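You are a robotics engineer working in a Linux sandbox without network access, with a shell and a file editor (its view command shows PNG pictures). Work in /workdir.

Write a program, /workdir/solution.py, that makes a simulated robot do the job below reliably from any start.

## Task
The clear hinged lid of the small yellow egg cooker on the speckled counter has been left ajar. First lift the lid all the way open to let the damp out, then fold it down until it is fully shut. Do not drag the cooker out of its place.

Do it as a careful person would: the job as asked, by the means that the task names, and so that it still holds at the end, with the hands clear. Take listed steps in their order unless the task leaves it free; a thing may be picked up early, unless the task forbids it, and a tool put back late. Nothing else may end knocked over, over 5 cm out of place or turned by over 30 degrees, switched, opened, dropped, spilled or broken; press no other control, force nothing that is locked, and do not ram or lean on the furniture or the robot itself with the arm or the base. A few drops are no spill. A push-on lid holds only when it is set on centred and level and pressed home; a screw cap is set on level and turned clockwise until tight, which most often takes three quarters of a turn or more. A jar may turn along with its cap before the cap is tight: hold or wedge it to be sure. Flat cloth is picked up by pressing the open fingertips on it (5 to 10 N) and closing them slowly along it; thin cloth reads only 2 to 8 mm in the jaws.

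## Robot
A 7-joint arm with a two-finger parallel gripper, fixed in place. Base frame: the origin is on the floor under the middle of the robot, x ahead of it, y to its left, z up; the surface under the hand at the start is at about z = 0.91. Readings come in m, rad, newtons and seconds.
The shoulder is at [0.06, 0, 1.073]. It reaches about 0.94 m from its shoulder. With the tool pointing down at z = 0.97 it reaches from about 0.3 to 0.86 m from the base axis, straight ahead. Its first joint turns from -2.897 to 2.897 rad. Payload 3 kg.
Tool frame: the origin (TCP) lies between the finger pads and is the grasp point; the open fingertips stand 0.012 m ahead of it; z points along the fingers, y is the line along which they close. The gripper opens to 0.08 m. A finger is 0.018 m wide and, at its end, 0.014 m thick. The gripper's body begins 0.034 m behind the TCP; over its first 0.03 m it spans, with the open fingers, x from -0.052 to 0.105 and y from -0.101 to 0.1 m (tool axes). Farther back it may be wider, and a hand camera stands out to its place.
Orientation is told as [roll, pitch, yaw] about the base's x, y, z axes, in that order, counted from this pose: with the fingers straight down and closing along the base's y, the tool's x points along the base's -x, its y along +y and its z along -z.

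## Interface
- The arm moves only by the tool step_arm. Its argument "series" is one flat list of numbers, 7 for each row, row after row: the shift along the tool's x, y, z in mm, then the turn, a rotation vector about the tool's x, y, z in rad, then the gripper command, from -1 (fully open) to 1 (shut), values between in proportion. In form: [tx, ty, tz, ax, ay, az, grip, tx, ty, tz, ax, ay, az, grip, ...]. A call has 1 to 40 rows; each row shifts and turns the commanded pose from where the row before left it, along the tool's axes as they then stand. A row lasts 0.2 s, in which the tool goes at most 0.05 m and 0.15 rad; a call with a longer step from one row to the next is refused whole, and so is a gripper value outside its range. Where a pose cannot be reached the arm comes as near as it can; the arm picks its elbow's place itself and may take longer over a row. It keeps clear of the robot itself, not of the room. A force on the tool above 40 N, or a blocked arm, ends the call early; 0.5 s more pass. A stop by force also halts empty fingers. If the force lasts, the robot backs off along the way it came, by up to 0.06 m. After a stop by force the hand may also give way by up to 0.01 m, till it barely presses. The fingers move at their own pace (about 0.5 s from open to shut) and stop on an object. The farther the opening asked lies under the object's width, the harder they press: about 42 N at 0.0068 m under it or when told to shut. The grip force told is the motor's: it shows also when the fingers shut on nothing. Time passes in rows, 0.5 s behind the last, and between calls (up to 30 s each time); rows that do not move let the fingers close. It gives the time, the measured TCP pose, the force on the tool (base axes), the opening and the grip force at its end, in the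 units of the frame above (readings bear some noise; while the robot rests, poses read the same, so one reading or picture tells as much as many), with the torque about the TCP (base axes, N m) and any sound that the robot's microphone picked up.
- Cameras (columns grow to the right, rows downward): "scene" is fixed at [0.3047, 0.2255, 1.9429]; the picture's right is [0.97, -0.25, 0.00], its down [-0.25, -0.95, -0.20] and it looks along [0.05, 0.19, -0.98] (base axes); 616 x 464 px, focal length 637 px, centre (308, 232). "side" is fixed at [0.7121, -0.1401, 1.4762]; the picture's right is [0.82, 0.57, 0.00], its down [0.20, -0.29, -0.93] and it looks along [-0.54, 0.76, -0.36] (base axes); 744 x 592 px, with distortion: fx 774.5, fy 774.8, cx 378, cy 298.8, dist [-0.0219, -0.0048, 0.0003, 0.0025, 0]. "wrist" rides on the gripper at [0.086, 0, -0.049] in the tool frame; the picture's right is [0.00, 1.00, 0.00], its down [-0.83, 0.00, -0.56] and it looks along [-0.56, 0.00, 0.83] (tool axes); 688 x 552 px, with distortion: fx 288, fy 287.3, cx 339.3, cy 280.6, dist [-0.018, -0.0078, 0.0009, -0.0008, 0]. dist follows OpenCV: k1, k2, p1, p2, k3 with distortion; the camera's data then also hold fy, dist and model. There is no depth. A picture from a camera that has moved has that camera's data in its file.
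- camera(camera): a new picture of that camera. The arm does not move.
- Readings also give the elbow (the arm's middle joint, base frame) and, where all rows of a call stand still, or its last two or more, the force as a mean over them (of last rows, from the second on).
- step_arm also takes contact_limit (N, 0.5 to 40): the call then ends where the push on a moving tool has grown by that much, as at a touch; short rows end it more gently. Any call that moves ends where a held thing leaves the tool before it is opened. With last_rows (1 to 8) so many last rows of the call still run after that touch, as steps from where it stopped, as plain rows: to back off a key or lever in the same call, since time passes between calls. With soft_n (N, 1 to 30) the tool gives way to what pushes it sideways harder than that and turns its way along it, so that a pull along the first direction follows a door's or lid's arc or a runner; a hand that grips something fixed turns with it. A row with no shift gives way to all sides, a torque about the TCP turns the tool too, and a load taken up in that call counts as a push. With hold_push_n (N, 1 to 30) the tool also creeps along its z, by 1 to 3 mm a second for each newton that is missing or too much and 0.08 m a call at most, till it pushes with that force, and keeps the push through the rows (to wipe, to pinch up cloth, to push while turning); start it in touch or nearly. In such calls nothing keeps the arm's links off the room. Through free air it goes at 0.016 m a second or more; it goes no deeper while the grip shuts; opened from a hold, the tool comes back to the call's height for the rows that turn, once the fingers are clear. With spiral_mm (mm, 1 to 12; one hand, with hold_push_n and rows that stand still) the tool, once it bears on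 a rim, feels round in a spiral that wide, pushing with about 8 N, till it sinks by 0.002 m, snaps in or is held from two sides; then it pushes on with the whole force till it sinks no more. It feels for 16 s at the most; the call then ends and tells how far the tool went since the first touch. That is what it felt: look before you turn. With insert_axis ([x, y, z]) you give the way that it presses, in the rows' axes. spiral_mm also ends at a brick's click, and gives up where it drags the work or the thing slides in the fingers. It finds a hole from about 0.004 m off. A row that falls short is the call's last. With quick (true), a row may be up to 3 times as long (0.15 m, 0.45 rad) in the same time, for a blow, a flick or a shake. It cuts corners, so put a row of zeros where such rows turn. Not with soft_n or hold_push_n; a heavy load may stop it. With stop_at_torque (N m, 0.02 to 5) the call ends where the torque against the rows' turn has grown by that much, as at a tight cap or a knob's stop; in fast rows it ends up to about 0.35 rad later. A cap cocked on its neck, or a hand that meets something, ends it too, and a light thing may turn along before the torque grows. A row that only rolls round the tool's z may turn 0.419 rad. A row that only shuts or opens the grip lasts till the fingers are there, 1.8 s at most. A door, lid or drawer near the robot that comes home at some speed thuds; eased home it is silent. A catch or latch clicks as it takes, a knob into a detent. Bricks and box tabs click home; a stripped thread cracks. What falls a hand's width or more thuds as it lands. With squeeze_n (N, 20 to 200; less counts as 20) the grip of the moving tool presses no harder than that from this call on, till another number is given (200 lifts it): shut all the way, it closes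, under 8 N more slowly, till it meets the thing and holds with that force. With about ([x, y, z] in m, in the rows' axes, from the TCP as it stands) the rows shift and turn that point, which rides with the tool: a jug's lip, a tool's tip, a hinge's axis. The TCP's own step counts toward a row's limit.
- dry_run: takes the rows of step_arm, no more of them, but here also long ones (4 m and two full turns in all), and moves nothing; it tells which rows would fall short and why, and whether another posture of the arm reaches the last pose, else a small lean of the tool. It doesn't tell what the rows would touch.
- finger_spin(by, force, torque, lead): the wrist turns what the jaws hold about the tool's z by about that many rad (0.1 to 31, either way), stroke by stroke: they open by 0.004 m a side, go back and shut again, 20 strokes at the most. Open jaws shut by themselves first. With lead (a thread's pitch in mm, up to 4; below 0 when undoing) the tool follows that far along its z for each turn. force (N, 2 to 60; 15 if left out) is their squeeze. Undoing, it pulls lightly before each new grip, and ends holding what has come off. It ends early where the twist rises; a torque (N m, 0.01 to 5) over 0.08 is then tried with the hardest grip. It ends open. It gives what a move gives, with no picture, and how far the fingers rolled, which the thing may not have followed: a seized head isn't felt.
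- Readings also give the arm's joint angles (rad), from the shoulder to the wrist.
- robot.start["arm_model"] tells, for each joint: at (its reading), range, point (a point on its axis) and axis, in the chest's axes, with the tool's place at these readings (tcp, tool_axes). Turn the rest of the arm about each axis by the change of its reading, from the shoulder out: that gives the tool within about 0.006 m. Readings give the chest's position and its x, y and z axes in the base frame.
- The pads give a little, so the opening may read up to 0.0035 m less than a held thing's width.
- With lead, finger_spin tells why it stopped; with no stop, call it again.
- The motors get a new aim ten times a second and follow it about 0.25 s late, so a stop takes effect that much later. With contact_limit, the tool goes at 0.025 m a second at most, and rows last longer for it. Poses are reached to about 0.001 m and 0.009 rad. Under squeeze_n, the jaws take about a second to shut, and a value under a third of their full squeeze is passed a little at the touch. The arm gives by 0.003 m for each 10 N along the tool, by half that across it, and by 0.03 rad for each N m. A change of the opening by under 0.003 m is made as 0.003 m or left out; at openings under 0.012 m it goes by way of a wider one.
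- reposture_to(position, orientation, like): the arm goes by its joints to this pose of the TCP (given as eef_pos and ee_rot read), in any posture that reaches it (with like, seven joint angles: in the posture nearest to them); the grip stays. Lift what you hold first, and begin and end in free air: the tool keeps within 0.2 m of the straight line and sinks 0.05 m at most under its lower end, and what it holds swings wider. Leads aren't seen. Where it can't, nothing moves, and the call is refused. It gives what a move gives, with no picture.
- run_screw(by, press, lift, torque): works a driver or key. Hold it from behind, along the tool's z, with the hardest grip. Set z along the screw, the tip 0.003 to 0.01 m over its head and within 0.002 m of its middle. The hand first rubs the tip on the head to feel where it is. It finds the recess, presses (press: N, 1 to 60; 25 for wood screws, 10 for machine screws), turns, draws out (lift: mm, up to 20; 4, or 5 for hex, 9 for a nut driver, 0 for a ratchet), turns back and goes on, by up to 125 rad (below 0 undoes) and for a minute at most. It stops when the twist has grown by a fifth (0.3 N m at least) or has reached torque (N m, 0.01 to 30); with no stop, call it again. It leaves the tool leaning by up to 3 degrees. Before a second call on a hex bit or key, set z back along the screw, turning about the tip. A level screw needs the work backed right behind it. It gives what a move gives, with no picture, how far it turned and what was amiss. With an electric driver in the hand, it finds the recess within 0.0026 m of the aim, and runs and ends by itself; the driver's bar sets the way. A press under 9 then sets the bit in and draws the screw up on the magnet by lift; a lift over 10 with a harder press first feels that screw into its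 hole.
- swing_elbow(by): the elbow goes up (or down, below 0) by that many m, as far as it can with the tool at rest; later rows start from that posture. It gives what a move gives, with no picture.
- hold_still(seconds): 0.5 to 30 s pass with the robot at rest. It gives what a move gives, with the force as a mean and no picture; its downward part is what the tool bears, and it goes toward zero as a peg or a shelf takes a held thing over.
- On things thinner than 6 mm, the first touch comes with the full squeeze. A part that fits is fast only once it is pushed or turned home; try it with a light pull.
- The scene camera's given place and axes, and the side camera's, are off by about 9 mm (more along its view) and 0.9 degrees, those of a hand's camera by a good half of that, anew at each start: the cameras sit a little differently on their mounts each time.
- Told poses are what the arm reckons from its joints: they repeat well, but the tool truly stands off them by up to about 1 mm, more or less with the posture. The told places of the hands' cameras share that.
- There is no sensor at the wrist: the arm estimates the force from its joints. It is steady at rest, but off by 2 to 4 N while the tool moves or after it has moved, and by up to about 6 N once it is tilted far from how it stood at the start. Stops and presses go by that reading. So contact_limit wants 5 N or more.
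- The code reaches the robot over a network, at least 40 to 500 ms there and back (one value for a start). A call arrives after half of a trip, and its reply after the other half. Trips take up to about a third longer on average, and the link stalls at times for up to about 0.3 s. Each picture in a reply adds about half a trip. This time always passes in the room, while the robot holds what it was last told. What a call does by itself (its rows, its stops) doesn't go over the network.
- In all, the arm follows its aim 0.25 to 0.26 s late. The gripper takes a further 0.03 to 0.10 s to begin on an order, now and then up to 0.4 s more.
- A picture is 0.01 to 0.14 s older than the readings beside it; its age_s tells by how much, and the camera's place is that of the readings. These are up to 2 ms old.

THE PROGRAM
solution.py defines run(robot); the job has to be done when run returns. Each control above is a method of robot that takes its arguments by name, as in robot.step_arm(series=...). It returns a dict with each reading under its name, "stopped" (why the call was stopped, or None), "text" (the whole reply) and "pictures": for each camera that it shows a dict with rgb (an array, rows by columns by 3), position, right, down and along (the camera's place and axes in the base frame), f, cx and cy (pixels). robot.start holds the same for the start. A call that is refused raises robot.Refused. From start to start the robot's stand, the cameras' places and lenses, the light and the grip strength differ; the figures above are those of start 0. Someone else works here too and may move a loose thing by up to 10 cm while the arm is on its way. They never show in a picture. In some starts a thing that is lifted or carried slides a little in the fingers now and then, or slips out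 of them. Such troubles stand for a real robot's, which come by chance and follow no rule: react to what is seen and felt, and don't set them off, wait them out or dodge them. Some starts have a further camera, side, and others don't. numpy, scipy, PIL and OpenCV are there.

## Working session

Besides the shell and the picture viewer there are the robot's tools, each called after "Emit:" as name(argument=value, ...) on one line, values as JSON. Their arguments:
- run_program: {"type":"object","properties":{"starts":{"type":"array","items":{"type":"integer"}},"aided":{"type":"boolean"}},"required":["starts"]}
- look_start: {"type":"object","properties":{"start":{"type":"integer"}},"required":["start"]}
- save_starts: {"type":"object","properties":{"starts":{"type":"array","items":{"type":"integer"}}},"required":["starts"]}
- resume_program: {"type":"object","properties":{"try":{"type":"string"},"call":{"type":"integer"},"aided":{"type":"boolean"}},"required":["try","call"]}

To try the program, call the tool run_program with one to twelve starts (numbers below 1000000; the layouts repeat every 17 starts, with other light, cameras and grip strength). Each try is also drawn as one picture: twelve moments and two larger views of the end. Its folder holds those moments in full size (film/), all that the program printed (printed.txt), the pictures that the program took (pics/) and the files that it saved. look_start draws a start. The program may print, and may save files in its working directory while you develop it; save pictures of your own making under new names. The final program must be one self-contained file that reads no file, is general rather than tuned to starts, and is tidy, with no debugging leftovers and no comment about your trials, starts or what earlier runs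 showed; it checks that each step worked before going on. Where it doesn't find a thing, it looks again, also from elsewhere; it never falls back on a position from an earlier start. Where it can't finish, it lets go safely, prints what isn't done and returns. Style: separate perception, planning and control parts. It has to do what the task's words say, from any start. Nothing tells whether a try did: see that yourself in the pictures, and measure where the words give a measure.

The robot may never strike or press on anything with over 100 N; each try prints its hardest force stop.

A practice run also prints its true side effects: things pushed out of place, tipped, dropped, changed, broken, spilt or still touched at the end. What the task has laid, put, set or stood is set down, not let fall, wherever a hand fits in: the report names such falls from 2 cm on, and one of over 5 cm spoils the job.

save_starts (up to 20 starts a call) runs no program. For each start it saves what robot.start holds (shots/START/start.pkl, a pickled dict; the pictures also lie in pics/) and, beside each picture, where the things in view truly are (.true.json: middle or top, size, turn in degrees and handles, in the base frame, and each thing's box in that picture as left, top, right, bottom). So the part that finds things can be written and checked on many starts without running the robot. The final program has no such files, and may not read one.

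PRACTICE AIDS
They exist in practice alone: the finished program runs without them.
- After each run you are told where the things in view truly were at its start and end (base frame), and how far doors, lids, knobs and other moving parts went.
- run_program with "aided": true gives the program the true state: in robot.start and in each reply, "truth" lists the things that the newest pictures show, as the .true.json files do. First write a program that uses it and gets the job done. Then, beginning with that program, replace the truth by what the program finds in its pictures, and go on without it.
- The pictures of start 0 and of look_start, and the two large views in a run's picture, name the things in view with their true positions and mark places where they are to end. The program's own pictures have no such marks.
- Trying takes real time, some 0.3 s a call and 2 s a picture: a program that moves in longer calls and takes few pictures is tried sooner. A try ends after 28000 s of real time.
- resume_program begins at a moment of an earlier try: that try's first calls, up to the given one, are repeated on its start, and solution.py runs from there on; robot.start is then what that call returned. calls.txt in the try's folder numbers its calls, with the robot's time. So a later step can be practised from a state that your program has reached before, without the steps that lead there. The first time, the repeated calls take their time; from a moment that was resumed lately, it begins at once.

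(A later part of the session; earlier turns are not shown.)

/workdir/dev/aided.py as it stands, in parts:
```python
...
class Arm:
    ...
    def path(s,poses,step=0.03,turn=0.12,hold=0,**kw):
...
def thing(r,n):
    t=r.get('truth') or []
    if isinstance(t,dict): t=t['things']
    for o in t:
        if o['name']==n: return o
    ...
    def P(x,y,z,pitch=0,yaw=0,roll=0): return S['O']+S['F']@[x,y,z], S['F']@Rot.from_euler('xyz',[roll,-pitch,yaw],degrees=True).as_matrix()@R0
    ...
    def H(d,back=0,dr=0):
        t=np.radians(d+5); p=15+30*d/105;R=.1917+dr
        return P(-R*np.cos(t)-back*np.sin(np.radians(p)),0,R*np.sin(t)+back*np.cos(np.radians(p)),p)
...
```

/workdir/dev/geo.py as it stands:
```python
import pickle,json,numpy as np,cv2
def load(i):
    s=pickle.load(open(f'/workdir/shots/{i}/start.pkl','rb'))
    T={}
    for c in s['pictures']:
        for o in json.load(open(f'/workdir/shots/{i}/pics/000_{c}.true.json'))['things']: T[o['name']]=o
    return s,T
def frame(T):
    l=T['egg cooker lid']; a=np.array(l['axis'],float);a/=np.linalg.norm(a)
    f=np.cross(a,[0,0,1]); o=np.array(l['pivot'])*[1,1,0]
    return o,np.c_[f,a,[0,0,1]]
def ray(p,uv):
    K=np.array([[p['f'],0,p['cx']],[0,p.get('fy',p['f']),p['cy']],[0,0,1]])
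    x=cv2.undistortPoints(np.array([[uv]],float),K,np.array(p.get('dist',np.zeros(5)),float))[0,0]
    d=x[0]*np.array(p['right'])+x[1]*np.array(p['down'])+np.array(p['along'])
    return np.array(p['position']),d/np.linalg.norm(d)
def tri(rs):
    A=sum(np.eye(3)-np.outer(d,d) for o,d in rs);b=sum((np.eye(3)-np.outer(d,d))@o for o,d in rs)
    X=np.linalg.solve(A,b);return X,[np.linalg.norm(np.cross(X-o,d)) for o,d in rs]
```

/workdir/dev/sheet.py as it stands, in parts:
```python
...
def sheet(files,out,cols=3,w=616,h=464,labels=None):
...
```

View /workdir/dev/z.png

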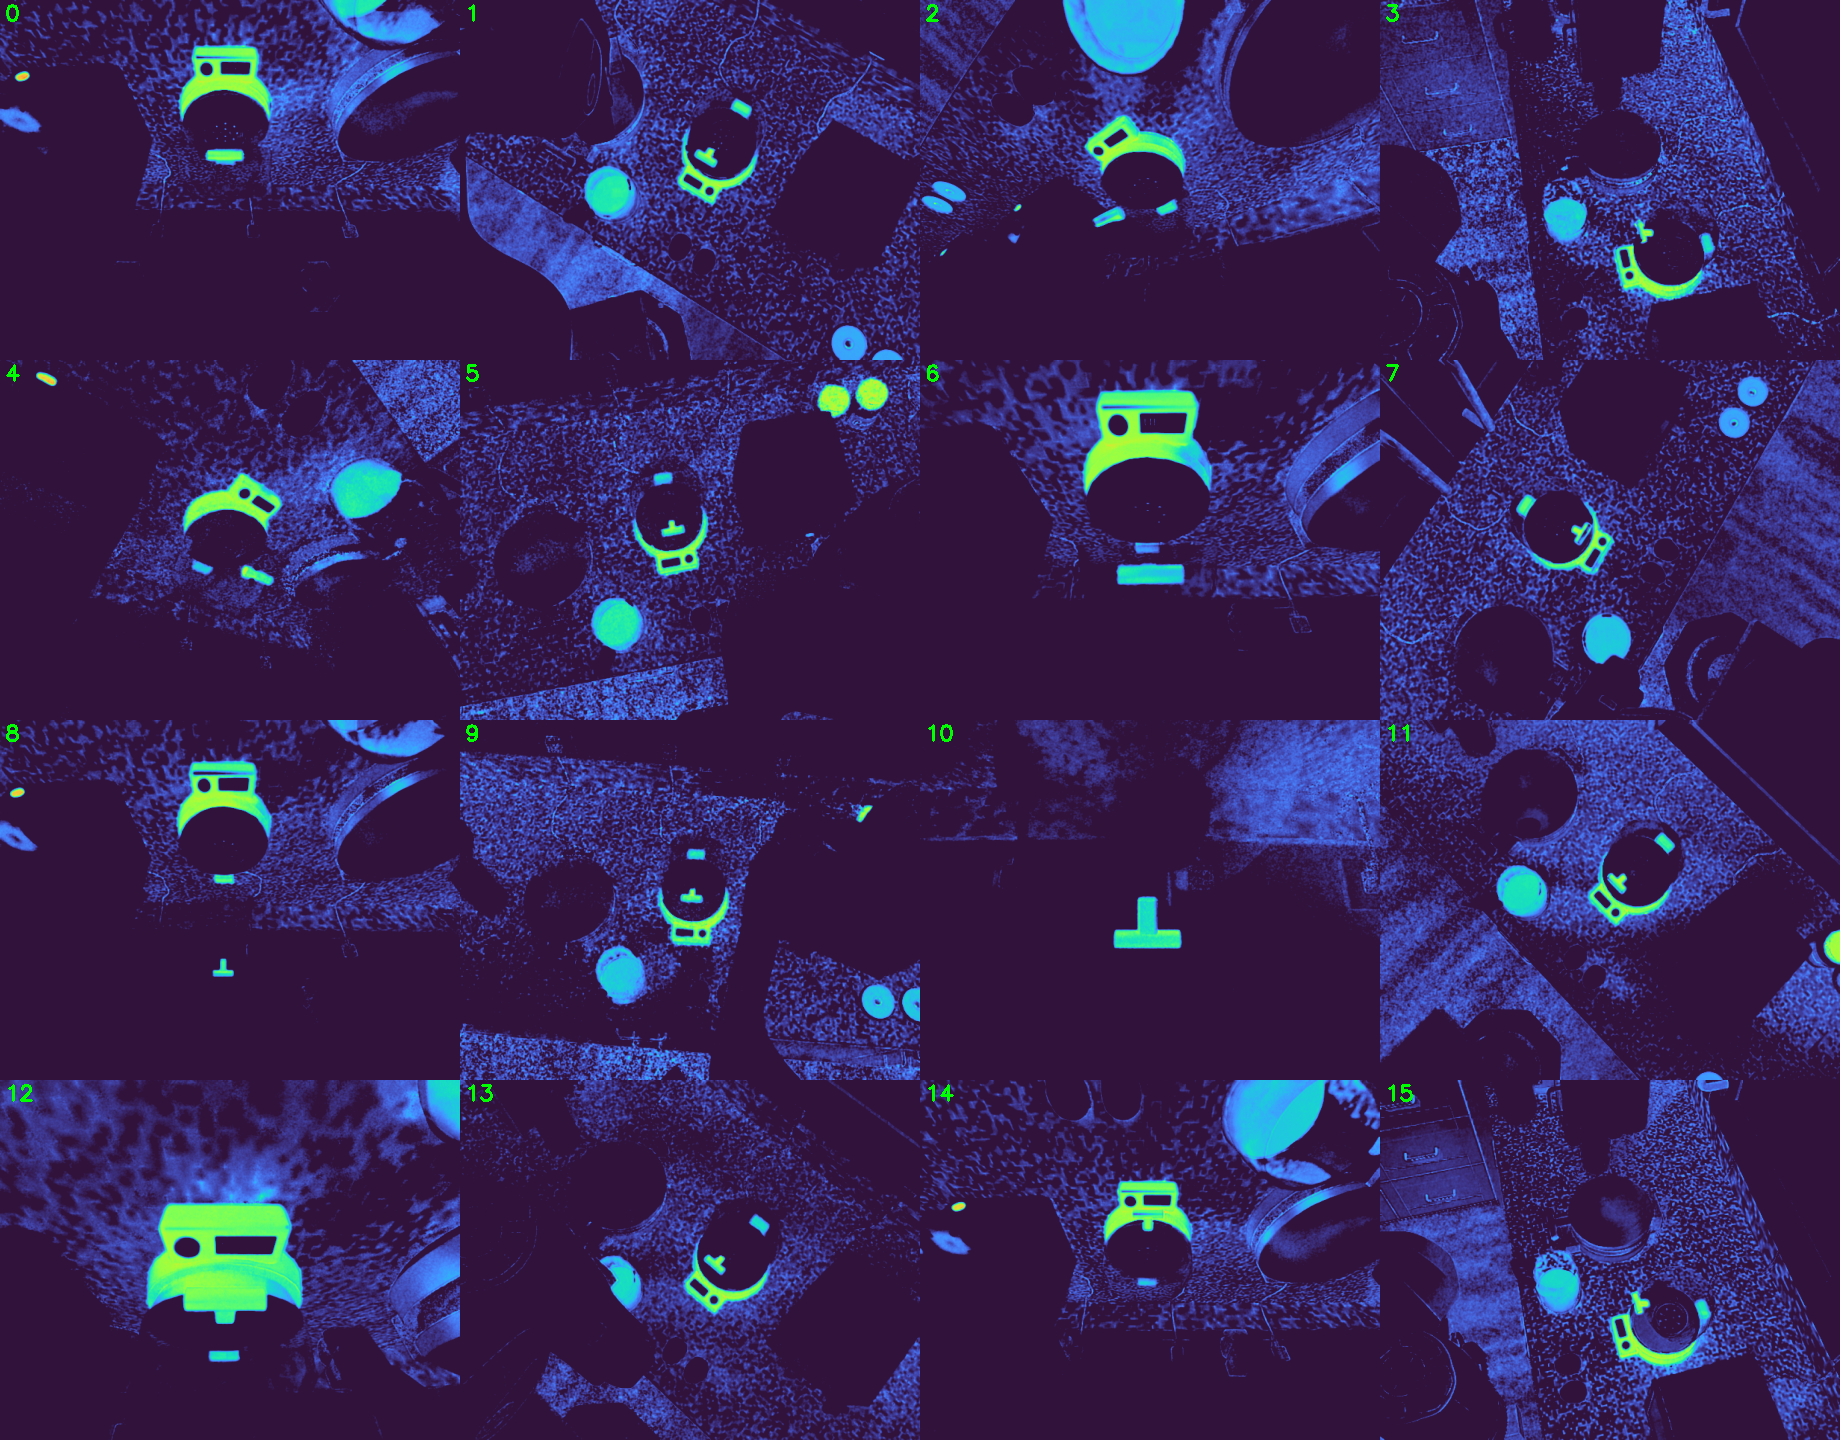

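```bash
cd /workdir; cat > dev/p1.py <<'E'
"""Lift the egg cooker's lid all the way open, then fold it fully shut.

The cooker is found by fitting its shape to the yellow in the pictures. The
lid's T-bar is pinched by its two ends, so that it swivels between the pads
while the hand follows the arc round the hinge.
"""
from dataclasses import astuple, dataclass, replace

import cv2
import numpy as np
from scipy.spatial.transform import Rotation


class Trouble(Exception):
    """A step did not work; the message says what was seen or felt."""


# ---------------------------------------------------------------------------
# The cooker. Its frame: origin in the middle of the hinge, x from the front
# panel toward the hinge, y along the hinge, z up. Metres and degrees.
# ---------------------------------------------------------------------------

COUNTER_Z = 0.91
HINGE_HEIGHT = 0.068
SHUT, OPEN = 0.0, 105.0
BAR_WHEN_SHUT = np.array([-0.191, 0.0, 0.0168])
BAR_LENGTH = 0.052
BAR_RADIUS = 0.007
BODY_FRONT = np.array([-0.15, 0.0, -0.035])


def box(xs, ys, zs):
    return np.array([[x, y, z] for x in xs for y in ys for z in zs])


def rings(x, y, *radius_and_z):
    """Points on level circles round one upright axis."""
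    turns = np.linspace(0, 2 * np.pi, 32, endpoint=False)
    return np.array([[x + r * np.cos(t), y + r * np.sin(t), z] for r, z in radius_and_z for t in turns])


#PARTS


@dataclass(frozen=True)
class Cooker:
    """The hinge's place in the base frame, the cooker's heading and the lid's angle."""
    x: float
    y: float
    z: float
    yaw: float
    lid: float

    @property
    def hinge(self):
        return np.array([self.x, self.y, self.z])

    @property
    def axes(self):
        c, s = np.cos(np.radians(self.yaw)), np.sin(np.radians(self.yaw))
        return np.array([[c, -s, 0], [s, c, 0], [0, 0, 1]])

    @property
    def bar(self):
        return self.on_lid(BAR_WHEN_SHUT)

    def on_body(self, points):
        return self.hinge + np.asarray(points) @ self.axes.T

    def on_lid(self, points):
        c, s = np.cos(np.radians(self.lid)), np.sin(np.radians(self.lid))
        return self.on_body(points @ np.array([[c, 0, -s], [0, 1, 0], [s, 0, c]]))

    def shifted(self, by):
        return replace(self, x=self.x + by[0], y=self.y + by[1])

    def distance_to(self, other):
        """How far the body's front or back, whichever is more, lies from the other's."""
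        ends = [BODY_FRONT, np.zeros(3)]
        return np.linalg.norm(self.on_body(ends) - other.on_body(ends), axis=1).max()


# ---------------------------------------------------------------------------
# Perception
# ---------------------------------------------------------------------------

GOOD_MATCH = 0.8
AS_TOLD = np.zeros(6)    # a camera's mounting error: shift (m) and turn (rad) in its own axes

# Per unknown of a fit (the five of Cooker, then the six of the mounting error):
# the step for its derivative, and how far it is expected to lie off.
FIT_STEP = np.array([2e-4] * 3 + [0.1] * 2 + [2e-4] * 3 + [5e-4] * 3)
FIT_SPREAD = np.array([0.05, 0.05, 0.001, 20.0, 20.0] + [0.004] * 3 + [0.007] * 3)
PLACE, PLACE_AND_LID, EVERYTHING = [0, 1, 3], [0, 1, 3, 4], list(range(11))


def yellowness(rgb):
    """1 on yellow plastic and 0 elsewhere; the speckled counter sets the white balance."""
    image = cv2.GaussianBlur(np.asarray(rgb, np.float32), (0, 0), 0.7)
    grey = image.mean(axis=2)
    texture = cv2.blur(np.abs(grey - cv2.blur(grey, (7, 7))), (15, 15))
    speckled = (texture > np.percentile(texture, 75)) & (grey > 30) & (image.max(axis=2) < 245)
    if speckled.any():
        image /= np.median((image[speckled] + 1) / (grey[speckled, None] + 1), axis=0)
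    r, g, b = np.moveaxis(image, 2, 0)
    off_hue = np.maximum(np.abs(r - 1.04 * g) - 0.05 * g, 0)
    chroma = (np.minimum(r, g) - b - off_hue) / (g + 15)
    return np.clip((chroma - 0.07) / 0.17, 0, 1)


class View:
    """The yellow of one picture, with its camera."""

    def __init__(self, picture):
        self.yellow = yellowness(picture["rgb"])
        self.position = np.array(picture["position"], float)
        self.axes = np.column_stack([picture[name] for name in ("right", "down", "along")])
        self.focal = np.array([picture["f"], picture.get("fy", picture["f"])], float)
        self.centre = np.array([picture["cx"], picture["cy"]], float)
        self.dist = np.array(picture.get("dist", np.zeros(5)), float)

    def project(self, points, mount):
        axes = self.axes @ cv2.Rodrigues(mount[3:])[0]
        local = (points - self.position - self.axes @ mount[:3]) @ axes
        flat = local[:, :2] / np.maximum(local[:, 2:], 1e-3)
        x, y = np.clip(flat, -3, 3).T
        r2 = np.minimum(x * x + y * y, 2.5)    # the lens model holds only within the picture
        k1, k2, p1, p2, k3 = self.dist
        radial = 1 + r2 * (k1 + r2 * (k2 + r2 * k3))
        bent = np.column_stack([x * radial + 2 * p1 * x * y + p2 * (r2 + 2 * x * x),
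                                y * radial + 2 * p2 * x * y + p1 * (r2 + 2 * y * y)])
        return bent * self.focal + self.centre

    def point_at_height(self, pixel, z):
        """Where a pixel's ray comes down to that height; None if it hardly descends."""
        flat = ((np.asarray(pixel, float) - self.centre) / self.focal).reshape(1, 1, 2)
        ray = self.axes @ np.append(cv2.undistortPoints(flat, np.eye(3), self.dist), 1.0)
        return self.position + ray * (z - self.position[2]) / ray[2] if ray[2] < -0.1 else None

    def outlines(self, cooker, mount, body=True, handle=True):
        """The cooker's parts as (pixels, yellowness), back to front."""
        parts = [(cooker.on_body(points), level) for points, level in BODY_PARTS if body]
        parts += [(cooker.on_lid(points), level) for points, level in HANDLE_PARTS if handle]
        return [(self.project(points, mount), level) for points, level in parts]


class Patch:
    """A grid of every so-manyth pixel round some outlines, to compare drawing and picture on."""

    def __init__(self, view, outlines, stride, margin=6):
        pixels = np.vstack([points for points, _ in outlines])
        size = np.array(view.yellow.shape[::-1])
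        low = np.clip(pixels.min(axis=0) - margin * stride, 0, size - 2 * stride).astype(int)
        high = np.clip(pixels.max(axis=0) + margin * stride, low + 2 * stride, size).astype(int)
        crop = cv2.GaussianBlur(view.yellow[low[1]:high[1], low[0]:high[0]], (0, 0), stride)
        self.corner, self.stride, self.seen = low, stride, crop[::stride, ::stride]

    def draw(self, outlines):
        canvas = np.zeros_like(self.seen)
        for pixels, level in outlines:
            hull = cv2.convexHull(((pixels - self.corner) / self.stride).astype(np.float32))[:, 0]
            left, top = np.maximum(hull.min(axis=0) - 1, 0).astype(int)
            right, bottom = np.minimum(hull.max(axis=0) + 3, canvas.shape[::-1]).astype(int)
            if len(hull) < 3 or right <= left or bottom <= top:
                continue
            edges = np.roll(hull, -1, axis=0) - hull
            outward = edges[:, ::-1] * np.float32([1, -1]) / np.linalg.norm(edges, axis=1)[:, None]
            cells = np.mgrid[top:bottom, left:right][::-1].reshape(2, -1).astype(np.float32)
            outside = (outward @ cells - (outward * hull).sum(axis=1)[:, None]).max(axis=0)
            area = canvas[top:bottom, left:right]
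            area += np.clip(0.5 - outside, 0, 1).reshape(area.shape) * (level - area)
        return cv2.GaussianBlur(canvas, (0, 0), 1.0)

    def misfit(self, outlines):
        return (self.draw(outlines) - self.seen).ravel()


def match(view, cooker, mount, body=True):
    """Overlap, 0 to 1, of drawn and seen yellow: round the cooker, or round its handle alone."""
    patch = Patch(view, view.outlines(cooker, mount, body=body), 1)
    drawn = patch.draw(view.outlines(cooker, mount))
    return 2 * (drawn * patch.seen).sum() / ((drawn ** 2).sum() + (patch.seen ** 2).sum() + 1)


def fit(views, cooker, mount, free, strides):
    """Gauss-Newton fit of the free unknowns to the views, from coarse to fine."""
    def split(values):
        return Cooker(*values[:5]), values[5:]

    def misfit(values):
        return np.concatenate([patch.misfit(view.outlines(*split(values)))
                               for view, patch in zip(views, patches)])

    values = np.r_[astuple(cooker), mount]
    expected = np.r_[astuple(replace(cooker, z=COUNTER_Z + HINGE_HEIGHT)), AS_TOLD]
    stiffness = np.diag(FIT_SPREAD[free] ** -2.0)
    for stride in strides:
        patches = [Patch(view, view.outlines(*split(values)), stride) for view in views]
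        for _ in range(10):
            error = misfit(values)
            slope = np.array([(misfit(values + np.diag(FIT_STEP)[i]) - error) / FIT_STEP[i] for i in free])
            weighted = slope / (1 + (error / 0.4) ** 2)
            change = np.linalg.solve(weighted @ slope.T + stiffness,
                                     stiffness @ (expected - values)[free] - weighted @ error)
            values[free] += change
            if np.all(np.abs(change) < 0.5 * stride * FIT_STEP[free]):
                break
    return split(values)


def scan_lid(views, cooker, mount):
    """The cooker with the lid's angle, out of its whole swing, that suits the views best."""
    options = [replace(cooker, lid=lid) for lid in np.linspace(SHUT, OPEN, 43)]
    cost = np.zeros(len(options))
    for view in views:
        drawings = [view.outlines(option, mount) for option in options]
        patch = Patch(view, sum(drawings, []), 3)
        cost += [np.sum(patch.misfit(drawing) ** 2) for drawing in drawings]
    return options[np.argmin(cost)]


def refine(view, cooker, mount):
    """Fit a rough guess to one view. Returns the match and the cooker."""
    cooker, _ = fit([view], cooker, mount, PLACE, (6, 3))
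    cooker, _ = fit([view], scan_lid([view], cooker, mount), mount, PLACE_AND_LID, (3, 2))
    return match(view, cooker, mount), cooker


def guesses(view, mount):
    """Rough (score, cooker) pairs: the body's drawing slid over each yellow blob, at each heading."""
    mask = cv2.morphologyEx((view.yellow > 0.6).astype(np.uint8), cv2.MORPH_OPEN, np.ones((3, 3)))
    _, _, stats, middles = cv2.connectedComponentsWithStats(mask)
    height = COUNTER_Z + HINGE_HEIGHT + BODY_FRONT[2]
    for blob in 1 + np.argsort(-stats[1:, cv2.CC_STAT_AREA])[:8]:
        spot = view.point_at_height(middles[blob], height)
        if spot is None or stats[blob, cv2.CC_STAT_AREA] < 80:
            continue
        for yaw in range(-180, 180, 15):
            cooker = Cooker(0.0, 0.0, COUNTER_Z + HINGE_HEIGHT, yaw, SHUT)
            cooker = cooker.shifted(spot - cooker.on_body(BODY_FRONT))
            outlines = view.outlines(cooker, mount, handle=False)
            tight, wide = Patch(view, outlines, 3, margin=3), Patch(view, outlines, 3, margin=20)
            scores = cv2.matchTemplate(wide.seen, tight.draw(outlines), cv2.TM_CCOEFF_NORMED)
            _, score, _, cell = cv2.minMaxLoc(scores)
            slid = wide.corner + wide.stride * np.array(cell) - tight.corner
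            better = view.point_at_height(middles[blob] + slid, height)
            if better is not None:
                yield score, cooker.shifted(better - spot)


def detect(view, mount):
    """Search a whole view for the cooker. Returns the match and the cooker, or (0, None)."""
    best = sorted(guesses(view, mount), key=lambda guess: -guess[0])[:3]
    found = [refine(view, cooker, mount) for _, cooker in best]
    return max(found, key=lambda result: result[0], default=(0.0, None))
E
cat > dev/dims.py <<'E'
import os;os.environ['OMP_NUM_THREADS']=os.environ['OPENBLAS_NUM_THREADS']='1'
import sys,glob,pickle,time;sys.path.insert(0,'/workdir')
import numpy as np,cv2
import dev.p1 as P
from dev.p1 import *
from dev.base import thing
from dev.sheet import sheet
D=dict(hx0=-10,hx1=10,hy=18,hz=2,cx=-80,R=85,z0=-62,z1=-30,Rm=77,zm=-2,px=-200,py=44,pz0=-58,pz1=-32,dx0=-191,dx1=-173,dy0=-8,dy1=35,bx=-182,by=-27,br=9,sx=-156,sy=7,sz0=12,sz1=21,L=26,r=7)
def setd(v):
    d=type('d',(),{k:x/1000 for k,x in zip(D,v)})
    P.BODY_PARTS=[(box((d.hx0,d.hx1),(-d.hy,d.hy),(-.045,d.hz)),.8),(rings(d.cx,0,(d.R,d.z0),(d.R,d.z1),(d.Rm-.001,d.zm-.002)),1),
      (box((d.px,-.155),(-d.py,d.py),(d.pz0,d.pz1)),1),(box((d.dx0,d.dx1),(d.dy0,d.dy1),(d.pz1,)),0),(rings(d.bx,d.by,(d.br,d.pz1),(d.br,-.028)),0),(rings(d.cx,0,(d.Rm,d.zm)),0)]
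    P.HANDLE_PARTS=[(box((-.191,d.sx),(-d.sy,d.sy),(d.sz0,d.sz1)),1),(BAR_WHEN_SHUT+rings(0,0,(d.r,-d.L),(d.r,d.L))[:,[0,2,1]],1)]
def true(r):
    l=thing(r,'egg cooker lid');a=l['axis']
    return Cooker(*l['pivot'],np.degrees(np.arctan2(-a[0],a[1])),l['now'])
if __name__=='__main__':
    v=np.array(list(D.values()),float);setd(v);v0=v.copy()
    runs=[]
    for d in sorted(glob.glob('runs/00[45]_*')):
        S=pickle.load(open(d+'/shots.pkl','rb'))[1:]
        runs.append([(View(r['pictures']['wrist']),true(r)) for t,r in S])
    M=np.zeros((len(runs),6));n=len(v)
    for stride in (6,6,6,3,3,3,2,2,1,1,1):
        N=n+6*len(runs);H=np.zeros((N,N));g=np.zeros(N);c=0
        for k,run in enumerate(runs):
            setd(v);pat=[Patch(w,w.outlines(t,M[k]),stride) for w,t in run]
            f=lambda m:np.concatenate([p.misfit(w.outlines(t,m)) for p,(w,t) in zip(pat,run)])
            e=f(M[k]);J=[(f(M[k]+np.eye(6)[i]*FIT_STEP[5+i])-e)/FIT_STEP[5+i] for i in range(6)];idx=list(range(n+6*k,n+6*k+6))
            if stride<6:
                for i in range(n): setd(v+np.eye(n)[i]*.2);J.append((f(M[k])-e)/.2);idx.append(i)
            J=np.array(J,float);W=J/(1+(e/.4)**2);H[np.ix_(idx,idx)]+=W@J.T;g[idx]-=W@e;c+=e@e
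        s=np.r_[np.ones(n)/4,np.tile(FIT_SPREAD[5:]**-2.,len(runs))]
        dx=np.linalg.solve(H+np.diag(s),g-s*np.r_[v-v0,M.ravel()]);v+=dx[:n];M+=dx[n:].reshape(-1,6);print(stride,round(c),end='; ')
    print({k:round(float(x),1) for k,x in zip(D,v)});print((M*[1e3,1e3,1e3,57.3,57.3,57.3]).round(2));np.save('dev/dims.npy',v);np.save('dev/M.npy',M)
    setd(v);ims=[]
    for k in (0,3):
      for w,t in runs[k]:
        p=Patch(w,w.outlines(t,M[k]),1);d=p.draw(w.outlines(t,M[k]));ims.append((np.dstack([d,d,p.seen])*255).astype('uint8'))
    sheet(ims,'dev/z.png',cols=6,w=280,h=380)
E
time python3 dev/dims.py
```

```text
6 3369; 6 2591; 6 2112; 3 12292; 3 6166; 3 3170; 2 6587; 2 5900; 1 31342; 1 30802; 1 30482; {'hx0': -9.1, 'hx1': 4.8, 'hy': 17.7, 'hz': 1.5, 'cx': -86.8, 'R': 85.3, 'z0': -57.7, 'z1': -54.6, 'Rm': 77.4, 'zm': -6.6, 'px': -198.5, 'py': 43.8, 'pz0': -62.7, 'pz1': -31.8, 'dx0': -192.0, 'dx1': -173.6, 'dy0': -6.5, 'dy1': 35.8, 'bx': -182.2, 'by': -26.4, 'br': 8.9, 'sx': -163.1, 'sy': 5.3, 'sz0': 13.0, 'sz1': 18.3, 'L': 19.7, 'r': 5.7}
[[ 1.38 -6.29  3.78  0.25  0.25 -0.1 ]
 [ 3.33 -0.67  4.63 -0.05 -0.2   0.09]
 [-1.18 -2.08  2.27 -0.13 -0.02  0.6 ]
 [-3.25  0.2  -0.54 -0.01  0.27  0.68]
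 [ 2.84 -4.04  7.55  0.03  0.25 -0.24]
 [-1.22 -3.33  1.5  -0.52 -0.13  0.13]
 [ 0.41  1.49 17.79 -0.28  0.07  0.36]
 [-0.17 -2.48 -1.98 -0.14 -0.25 -0.08]]
real	0m35.436s
user	0m32.675s
sys	0m2.544s
```

View /workdir/dev/z.png

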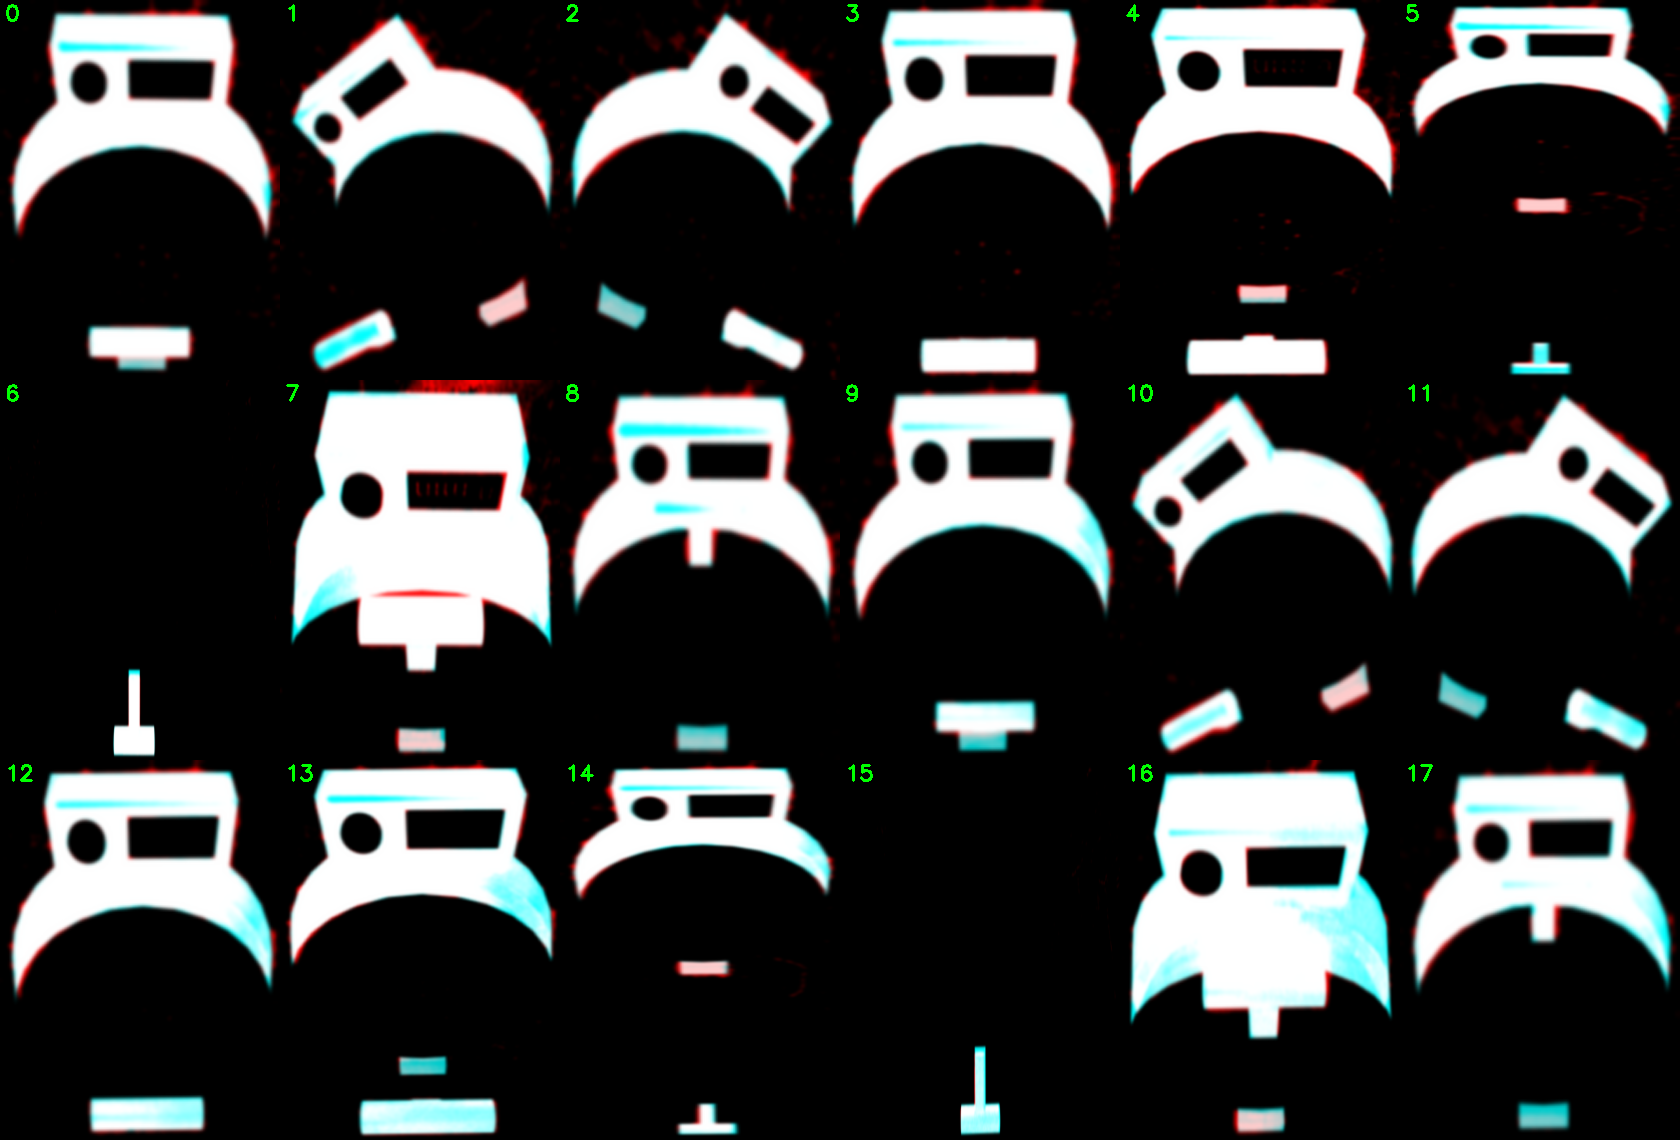

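```bash
cd /workdir; python3 - <<'E'
s=open('dev/p1.py').read()
s=s.replace("#PARTS","""# Convex parts as (corner points, yellowness), in the order they cover each other.
BODY_PARTS = [
    (box((-0.009, 0.005), (-0.0177, 0.0177), (-0.045, 0.0015)), 0.8),                 # hinge block
    (rings(-0.0868, 0, (0.0853, -0.058), (0.0853, -0.054), (0.0764, -0.0086)), 1.0),  # body
    (box((-0.1985, -0.155), (-0.0438, 0.0438), (-0.0627, -0.0318)), 1.0),             # front panel
    (box((-0.192, -0.1736), (-0.0065, 0.0358), (-0.0318,)), 0.0),                     # display
    (rings(-0.1822, -0.0264, (0.009, -0.0318), (0.009, -0.028)), 0.0),                # button
    (rings(-0.0868, 0, (0.0774, -0.0066)), 0.0),                                      # steel bowl
]
HANDLE_PARTS = [
    (box((-0.191, -0.163), (-0.0053, 0.0053), (0.013, 0.0183)), 1.0),                 # stem
    (BAR_WHEN_SHUT + rings(0, 0, (0.0057, -0.0197), (0.0057, 0.0197))[:, [0, 2, 1]], 1.0),  # bar
]""").replace("BAR_LENGTH = 0.052\nBAR_RADIUS = 0.007\n","").replace("[0.004] * 3 + [0.007] * 3","[0.004, 0.004, 0.009] + [0.007] * 3")
open('dev/p1.py','w').write(s)
E
cat > dev/px.py <<'E'
from dims import *
M=np.load('dev/M.npy');ims=[]
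for k,d in enumerate(sorted(glob.glob('runs/00[45]_*'))):
    S=pickle.load(open(d+'/shots.pkl','rb'))[1:]
    for t,r in S:
        if t in('v1','v2','open','pre2'):
            p=r['pictures']['wrist'];w=View(p);u,v=w.project(true(r).bar[None],M[k])[0].round().astype(int)
            print(t,p['rgb'][v,u],round(float(w.yellow[v,u]),2),end=' | ')
    print(np.median(p['rgb'].reshape(-1,3),axis=0))
E
python3 dev/px.py
cat > dev/det.py <<'E'
from dims import *
from geo import load
for i in map(int,sys.argv[1:]):
    s,T=load(i);l=T['egg cooker lid'];a=l['axis'];t=Cooker(*l['pivot'],np.degrees(np.arctan2(-a[0],a[1])),l['now'])
    o=f'{i} z{t.z} '
    for c in ('scene','wrist'):
        t0=time.time();m,k=detect(View(s['pictures'][c]),AS_TOLD)
        o+=f'| {c} {m:.2f} '+(f'd{k.distance_to(t)*1000:.0f} yaw{k.yaw-t.yaw:.1f} lid{k.lid:.0f} {time.time()-t0:.1f}s' if k else '')
    print(o)
E
python3 dev/det.py $(seq 0 36)
```

```text
v1 [255 238 148] 0.09 | v2 [176 150  83] 1.0 | open [255 233 140] 0.3 | pre2 [141 118  65] 1.0 | [132. 116.  95.]
v1 [255 235 144] 0.32 | v2 [235 206 134] 0.63 | open [246 212 128] 0.86 | pre2 [179 156  94] 1.0 | [109.  99.  88.]
v1 [223 200 127] 1.0 | v2 [140 126  81] 0.98 | open [195 175 111] 1.0 | pre2 [109  97  56] 1.0 | [89. 82. 74.]
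v1 [250 235 151] 0.46 | v2 [144 134  84] 0.6 | open [218 194 119] 0.98 | pre2 [131 122  77] 0.59 | [109. 102.  87.]
v1 [251 246 172] 0.0 | v2 [183 169 110] 0.69 | open [240 215 134] 0.96 | pre2 [163 147  92] 0.98 | [137. 128. 112.]
v1 [226 210 131] 1.0 | v2 [186 181 123] 0.32 | open [203 185 116] 1.0 | pre2 [155 148  94] 0.91 | [95. 93. 88.]
v1 [209 187 116] 1.0 | v2 [151 141  93] 0.91 | open [195 176 113] 1.0 | pre2 [147 136  89] 1.0 | [93. 90. 85.]
v1 [253 230 142] 1.0 | v2 [118 105  65] 0.97 | open [221 197 121] 1.0 | pre2 [97 87 53] 0.93 | [104.  96.  84.]
0 z0.978 | scene 0.97 d14 yaw0.3 lid29 0.4s| wrist 0.97 d9 yaw0.5 lid31 0.6s
1 z0.978 | scene 0.97 d16 yaw0.1 lid31 0.4s| wrist 0.98 d1 yaw0.1 lid31 0.6s
2 z0.978 | scene 0.98 d17 yaw-0.1 lid30 0.5s| wrist 0.99 d3 yaw0.7 lid30 0.4s
3 z0.978 | scene 0.93 d12 yaw0.8 lid30 0.4s| wrist 0.98 d2 yaw1.1 lid30 0.5s
4 z0.978 | scene 0.98 d3 yaw1.3 lid30 0.4s| wrist 0.97 d1 yaw-0.2 lid31 0.5s
5 z0.978 | scene 0.96 d22 yaw0.3 lid31 0.5s| wrist 0.96 d5 yaw-0.7 lid31 0.6s
6 z0.978 | scene 0.98 d15 yaw0.7 lid30 0.4s| wrist 0.97 d9 yaw0.8 lid31 0.6s
7 z0.978 | scene 0.97 d11 yaw0.1 lid30 0.4s| wrist 0.98 d2 yaw-0.3 lid30 0.5s
8 z0.978 | scene 0.95 d8 yaw0.7 lid30 0.5s| wrist 0.98 d4 yaw0.7 lid30 0.4s
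9 z0.978 | scene 0.94 d3 yaw1.6 lid31 0.5s| wrist 0.99 d6 yaw-0.3 lid30 0.5s
10 z0.978 | scene 0.97 d26 yaw1.0 lid30 0.4s| wrist 0.99 d7 yaw0.0 lid30 0.6s
11 z0.978 | scene 0.57 d222 yaw-75.3 lid19 0.5s| wrist 0.98 d9 yaw1.9 lid31 0.5s
12 z0.978 | scene 0.90 d13 yaw0.9 lid31 0.5s| wrist 0.96 d3 yaw0.6 lid-4 0.5s
13 z0.978 | scene 0.97 d12 yaw0.1 lid30 0.4s| wrist 0.99 d16 yaw1.3 lid30 0.4s
14 z0.978 | scene 0.95 d10 yaw0.7 lid31 0.5s| wrist 0.96 d9 yaw1.1 lid30 0.6s
15 z0.978 | scene 0.88 d12 yaw1.8 lid31 0.4s| wrist 0.96 d8 yaw0.7 lid30 0.5s
16 z0.978 | scene 0.95 d19 yaw1.0 lid31 0.5s| wrist 0.98 d5 yaw0.7 lid31 0.5s
17 z0.978 | scene 0.97 d15 yaw0.7 lid31 0.4s| wrist 0.98 d5 yaw0.6 lid30 0.4s
18 z0.978 | scene 0.96 d18 yaw1.8 lid31 0.4s| wrist 0.97 d7 yaw0.7 lid31 0.5s
19 z0.978 | scene 0.95 d10 yaw-0.3 lid30 0.5s| wrist 0.98 d6 yaw0.5 lid30 0.5s
20 z0.978 | scene 0.97 d17 yaw0.2 lid30 0.5s| wrist 0.98 d4 yaw0.2 lid30 0.4s
21 z0.978 | scene 0.89 d13 yaw0.7 lid33 0.6s| wrist 0.91 d15 yaw-1.8 lid-5 0.6s
22 z0.978 | scene 0.95 d13 yaw0.5 lid30 0.4s| wrist 0.98 d10 yaw0.5 lid30 0.4s
23 z0.978 | scene 0.96 d21 yaw0.4 lid30 0.5s| wrist 0.99 d6 yaw0.2 lid31 0.4s
24 z0.978 | scene 0.96 d7 yaw0.8 lid30 0.5s| wrist 0.99 d3 yaw0.1 lid30 0.6s
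25 z0.978 | scene 0.94 d20 yaw0.6 lid31 0.5s| wrist 0.98 d6 yaw1.1 lid30 0.5s
26 z0.978 | scene 0.97 d12 yaw0.1 lid30 0.3s| wrist 0.98 d5 yaw0.3 lid31 0.4s
27 z0.978 | scene 0.95 d12 yaw1.3 lid32 0.6s| wrist 0.97 d10 yaw1.0 lid31 0.4s
28 z0.978 | scene 0.89 d9 yaw0.0 lid33 0.5s| wrist 0.93 d5 yaw0.1 lid-1 0.5s
29 z0.978 | scene 0.97 d23 yaw-0.3 lid29 0.4s| wrist 0.98 d3 yaw0.8 lid30 0.4s
30 z0.978 | scene 0.96 d11 yaw0.2 lid30 0.4s| wrist 0.99 d9 yaw1.1 lid30 0.6s
31 z0.978 | scene 0.95 d5 yaw0.5 lid30 0.4s| wrist 0.97 d15 yaw2.9 lid31 0.5s
32 z0.978 | scene 0.95 d12 yaw0.4 lid29 0.4s| wrist 0.98 d5 yaw0.0 lid30 0.4s
33 z0.978 | scene 0.97 d12 yaw-0.1 lid31 0.4s| wrist 0.99 d9 yaw0.3 lid-5 0.6s
34 z0.978 | scene 0.96 d7 yaw1.0 lid30 0.4s| wrist 0.95 d4 yaw0.9 lid32 0.5s
35 z0.978 | scene 0.96 d13 yaw0.3 lid32 0.7s| wrist 0.97 d5 yaw0.8 lid30 0.4s
36 z0.978 | scene 0.97 d11 yaw0.6 lid29 0.4s| wrist 0.99 d7 yaw0.3 lid30 0.5s
```

```bash
cd /workdir; cat > dev/show.py <<'E'
from dims import *
from geo import load
ims=[];ys=[];L=[]
for a in sys.argv[1:]:
    i,c=a.split(':');s,T=load(int(i));p=s['pictures'][c];w=View(p);u,v=w.project(np.array([T['egg cooker lid']['centre']])-[0,0,.05],AS_TOLD)[0].astype(int)
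    sl=np.s_[max(v-130,0):v+130,max(u-130,0):u+130]
    ims.append(p['rgb'][sl][...,::-1].copy());ys.append(cv2.cvtColor((w.yellow[sl]*255).astype('uint8'),cv2.COLOR_GRAY2BGR));L.append(a)
sheet(ims+ys,'dev/z.png',cols=len(ims),w=280,h=280,labels=L+L)
E
python3 dev/show.py 11:scene 15:scene 12:wrist 21:wrist 28:wrist 33:wrist
```

```text
(no output)
```

View /workdir/dev/z.png

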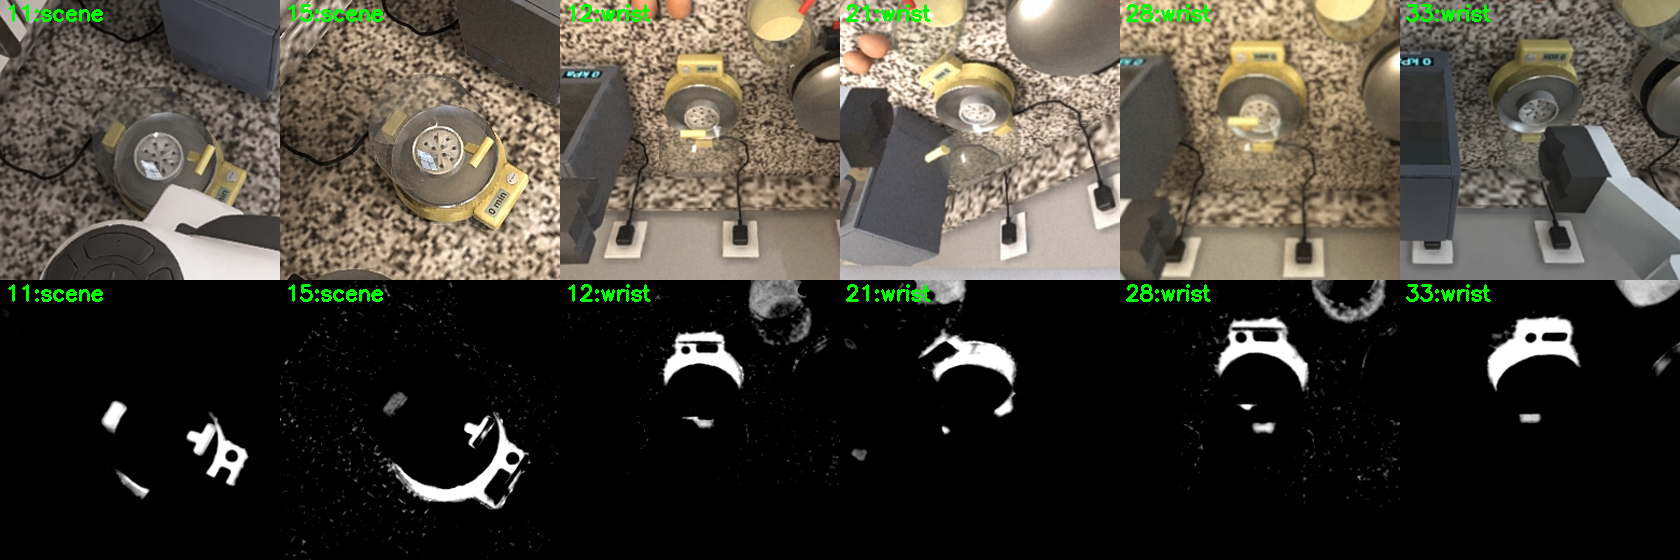

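```bash
cd /workdir; python3 - <<'E'
import re
s=open('dev/p1.py').read()
a=s.index("def yellowness");b=s.index("class View")
s=s[:a]+'''def yellowness(rgb):
    """1 on yellow plastic and 0 elsewhere; the speckled counter tells what grey looks like."""
    image = cv2.GaussianBlur(np.asarray(rgb, np.float32), (0, 0), 0.7)
    red, green, blue = np.moveaxis(image, 2, 0)
    texture = cv2.blur(np.abs(green - cv2.blur(green, (7, 7))), (15, 15))
    speckled = (texture > np.percentile(texture, 75)) & (green > 30) & (green < 210)
    if not speckled.any():
        return np.zeros_like(green)

    def neutral(channel):
        """The channel's value in a grey as bright as each pixel; highlights lose the cast."""
        cast = np.median(channel[speckled] / green[speckled])
        return np.interp(green, [0, 210, 255], [0, min(210 * cast, 255), 255])

    grey_red, grey_blue = neutral(red), neutral(blue)
    redness = (red - grey_red) / (grey_red + 15)
    off_hue = 1.3 * np.maximum(np.abs(redness) - 0.08, 0)
    chroma = (grey_blue - blue) / (grey_blue + 15) - off_hue
    return np.clip((chroma - 0.07) / 0.16, 0, 1).astype(np.float32)


'''+s[b:]
open('dev/p1.py','w').write(s)
E
python3 dev/px.py | sed 's/\[[^]]*\]//g'; python3 dev/show.py 7:scene 15:scene 12:wrist 21:wrist 28:wrist 3:scene; cp dev/z.png dev/z2.png; python3 dev/det.py 3 7 12 15 21 28; python3 dev/dims.py
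```

```text
v1  1.0 | v2  1.0 | open  1.0 | pre2  1.0 | 
v1  1.0 | v2  0.81 | open  1.0 | pre2  1.0 | 
v1  1.0 | v2  1.0 | open  1.0 | pre2  1.0 | 
v1  1.0 | v2  0.89 | open  1.0 | pre2  0.84 | 
v1  1.0 | v2  0.84 | open  1.0 | pre2  1.0 | 
v1  1.0 | v2  0.75 | open  1.0 | pre2  1.0 | 
v1  1.0 | v2  1.0 | open  1.0 | pre2  1.0 | 
v1  1.0 | v2  0.98 | open  1.0 | pre2  0.93 | 
3 z0.978 | scene 0.96 d12 yaw0.8 lid29 0.4s| wrist 0.98 d2 yaw1.2 lid30 0.6s
7 z0.978 | scene 0.97 d11 yaw0.1 lid30 0.4s| wrist 0.98 d2 yaw-0.4 lid30 0.5s
12 z0.978 | scene 0.97 d13 yaw0.9 lid29 0.5s| wrist 0.98 d2 yaw0.7 lid31 0.5s
15 z0.978 | scene 0.95 d12 yaw1.7 lid31 0.4s| wrist 0.98 d9 yaw0.6 lid30 0.4s
21 z0.978 | scene 0.96 d13 yaw0.7 lid31 0.4s| wrist 0.96 d14 yaw0.4 lid30 0.5s
28 z0.978 | scene 0.96 d9 yaw0.1 lid31 0.4s| wrist 0.98 d5 yaw0.1 lid30 0.5s
6 3189; 6 2372; 6 1891; 3 11132; 3 4896; 3 2055; 2 3813; 2 3200; 1 18290; 1 17823; 1 17565; {'hx0': -9.2, 'hx1': 4.9, 'hy': 18.0, 'hz': 1.4, 'cx': -86.8, 'R': 85.5, 'z0': -56.9, 'z1': -55.1, 'Rm': 77.2, 'zm': -6.7, 'px': -198.3, 'py': 43.9, 'pz0': -62.7, 'pz1': -31.8, 'dx0': -191.5, 'dx1': -173.9, 'dy0': -6.2, 'dy1': 35.3, 'bx': -182.1, 'by': -26.5, 'br': 8.9, 'sx': -163.1, 'sy': 5.4, 'sz0': 12.9, 'sz1': 18.3, 'L': 19.9, 'r': 5.7}
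[[ 1.33 -6.3   3.8   0.24  0.26 -0.13]
 [ 3.34 -0.56  4.89 -0.03 -0.25  0.06]
 [-1.25 -2.02  2.39 -0.12 -0.01  0.58]
 [-3.3   0.09 -0.27 -0.03  0.25  0.68]
 [ 2.74 -3.92  7.85  0.07  0.25 -0.26]
 [-1.41 -3.53  1.89 -0.56 -0.15  0.13]
 [ 0.36  1.54 17.93 -0.28  0.07  0.35]
 [-0.21 -2.47 -1.96 -0.15 -0.25 -0.1 ]]
```

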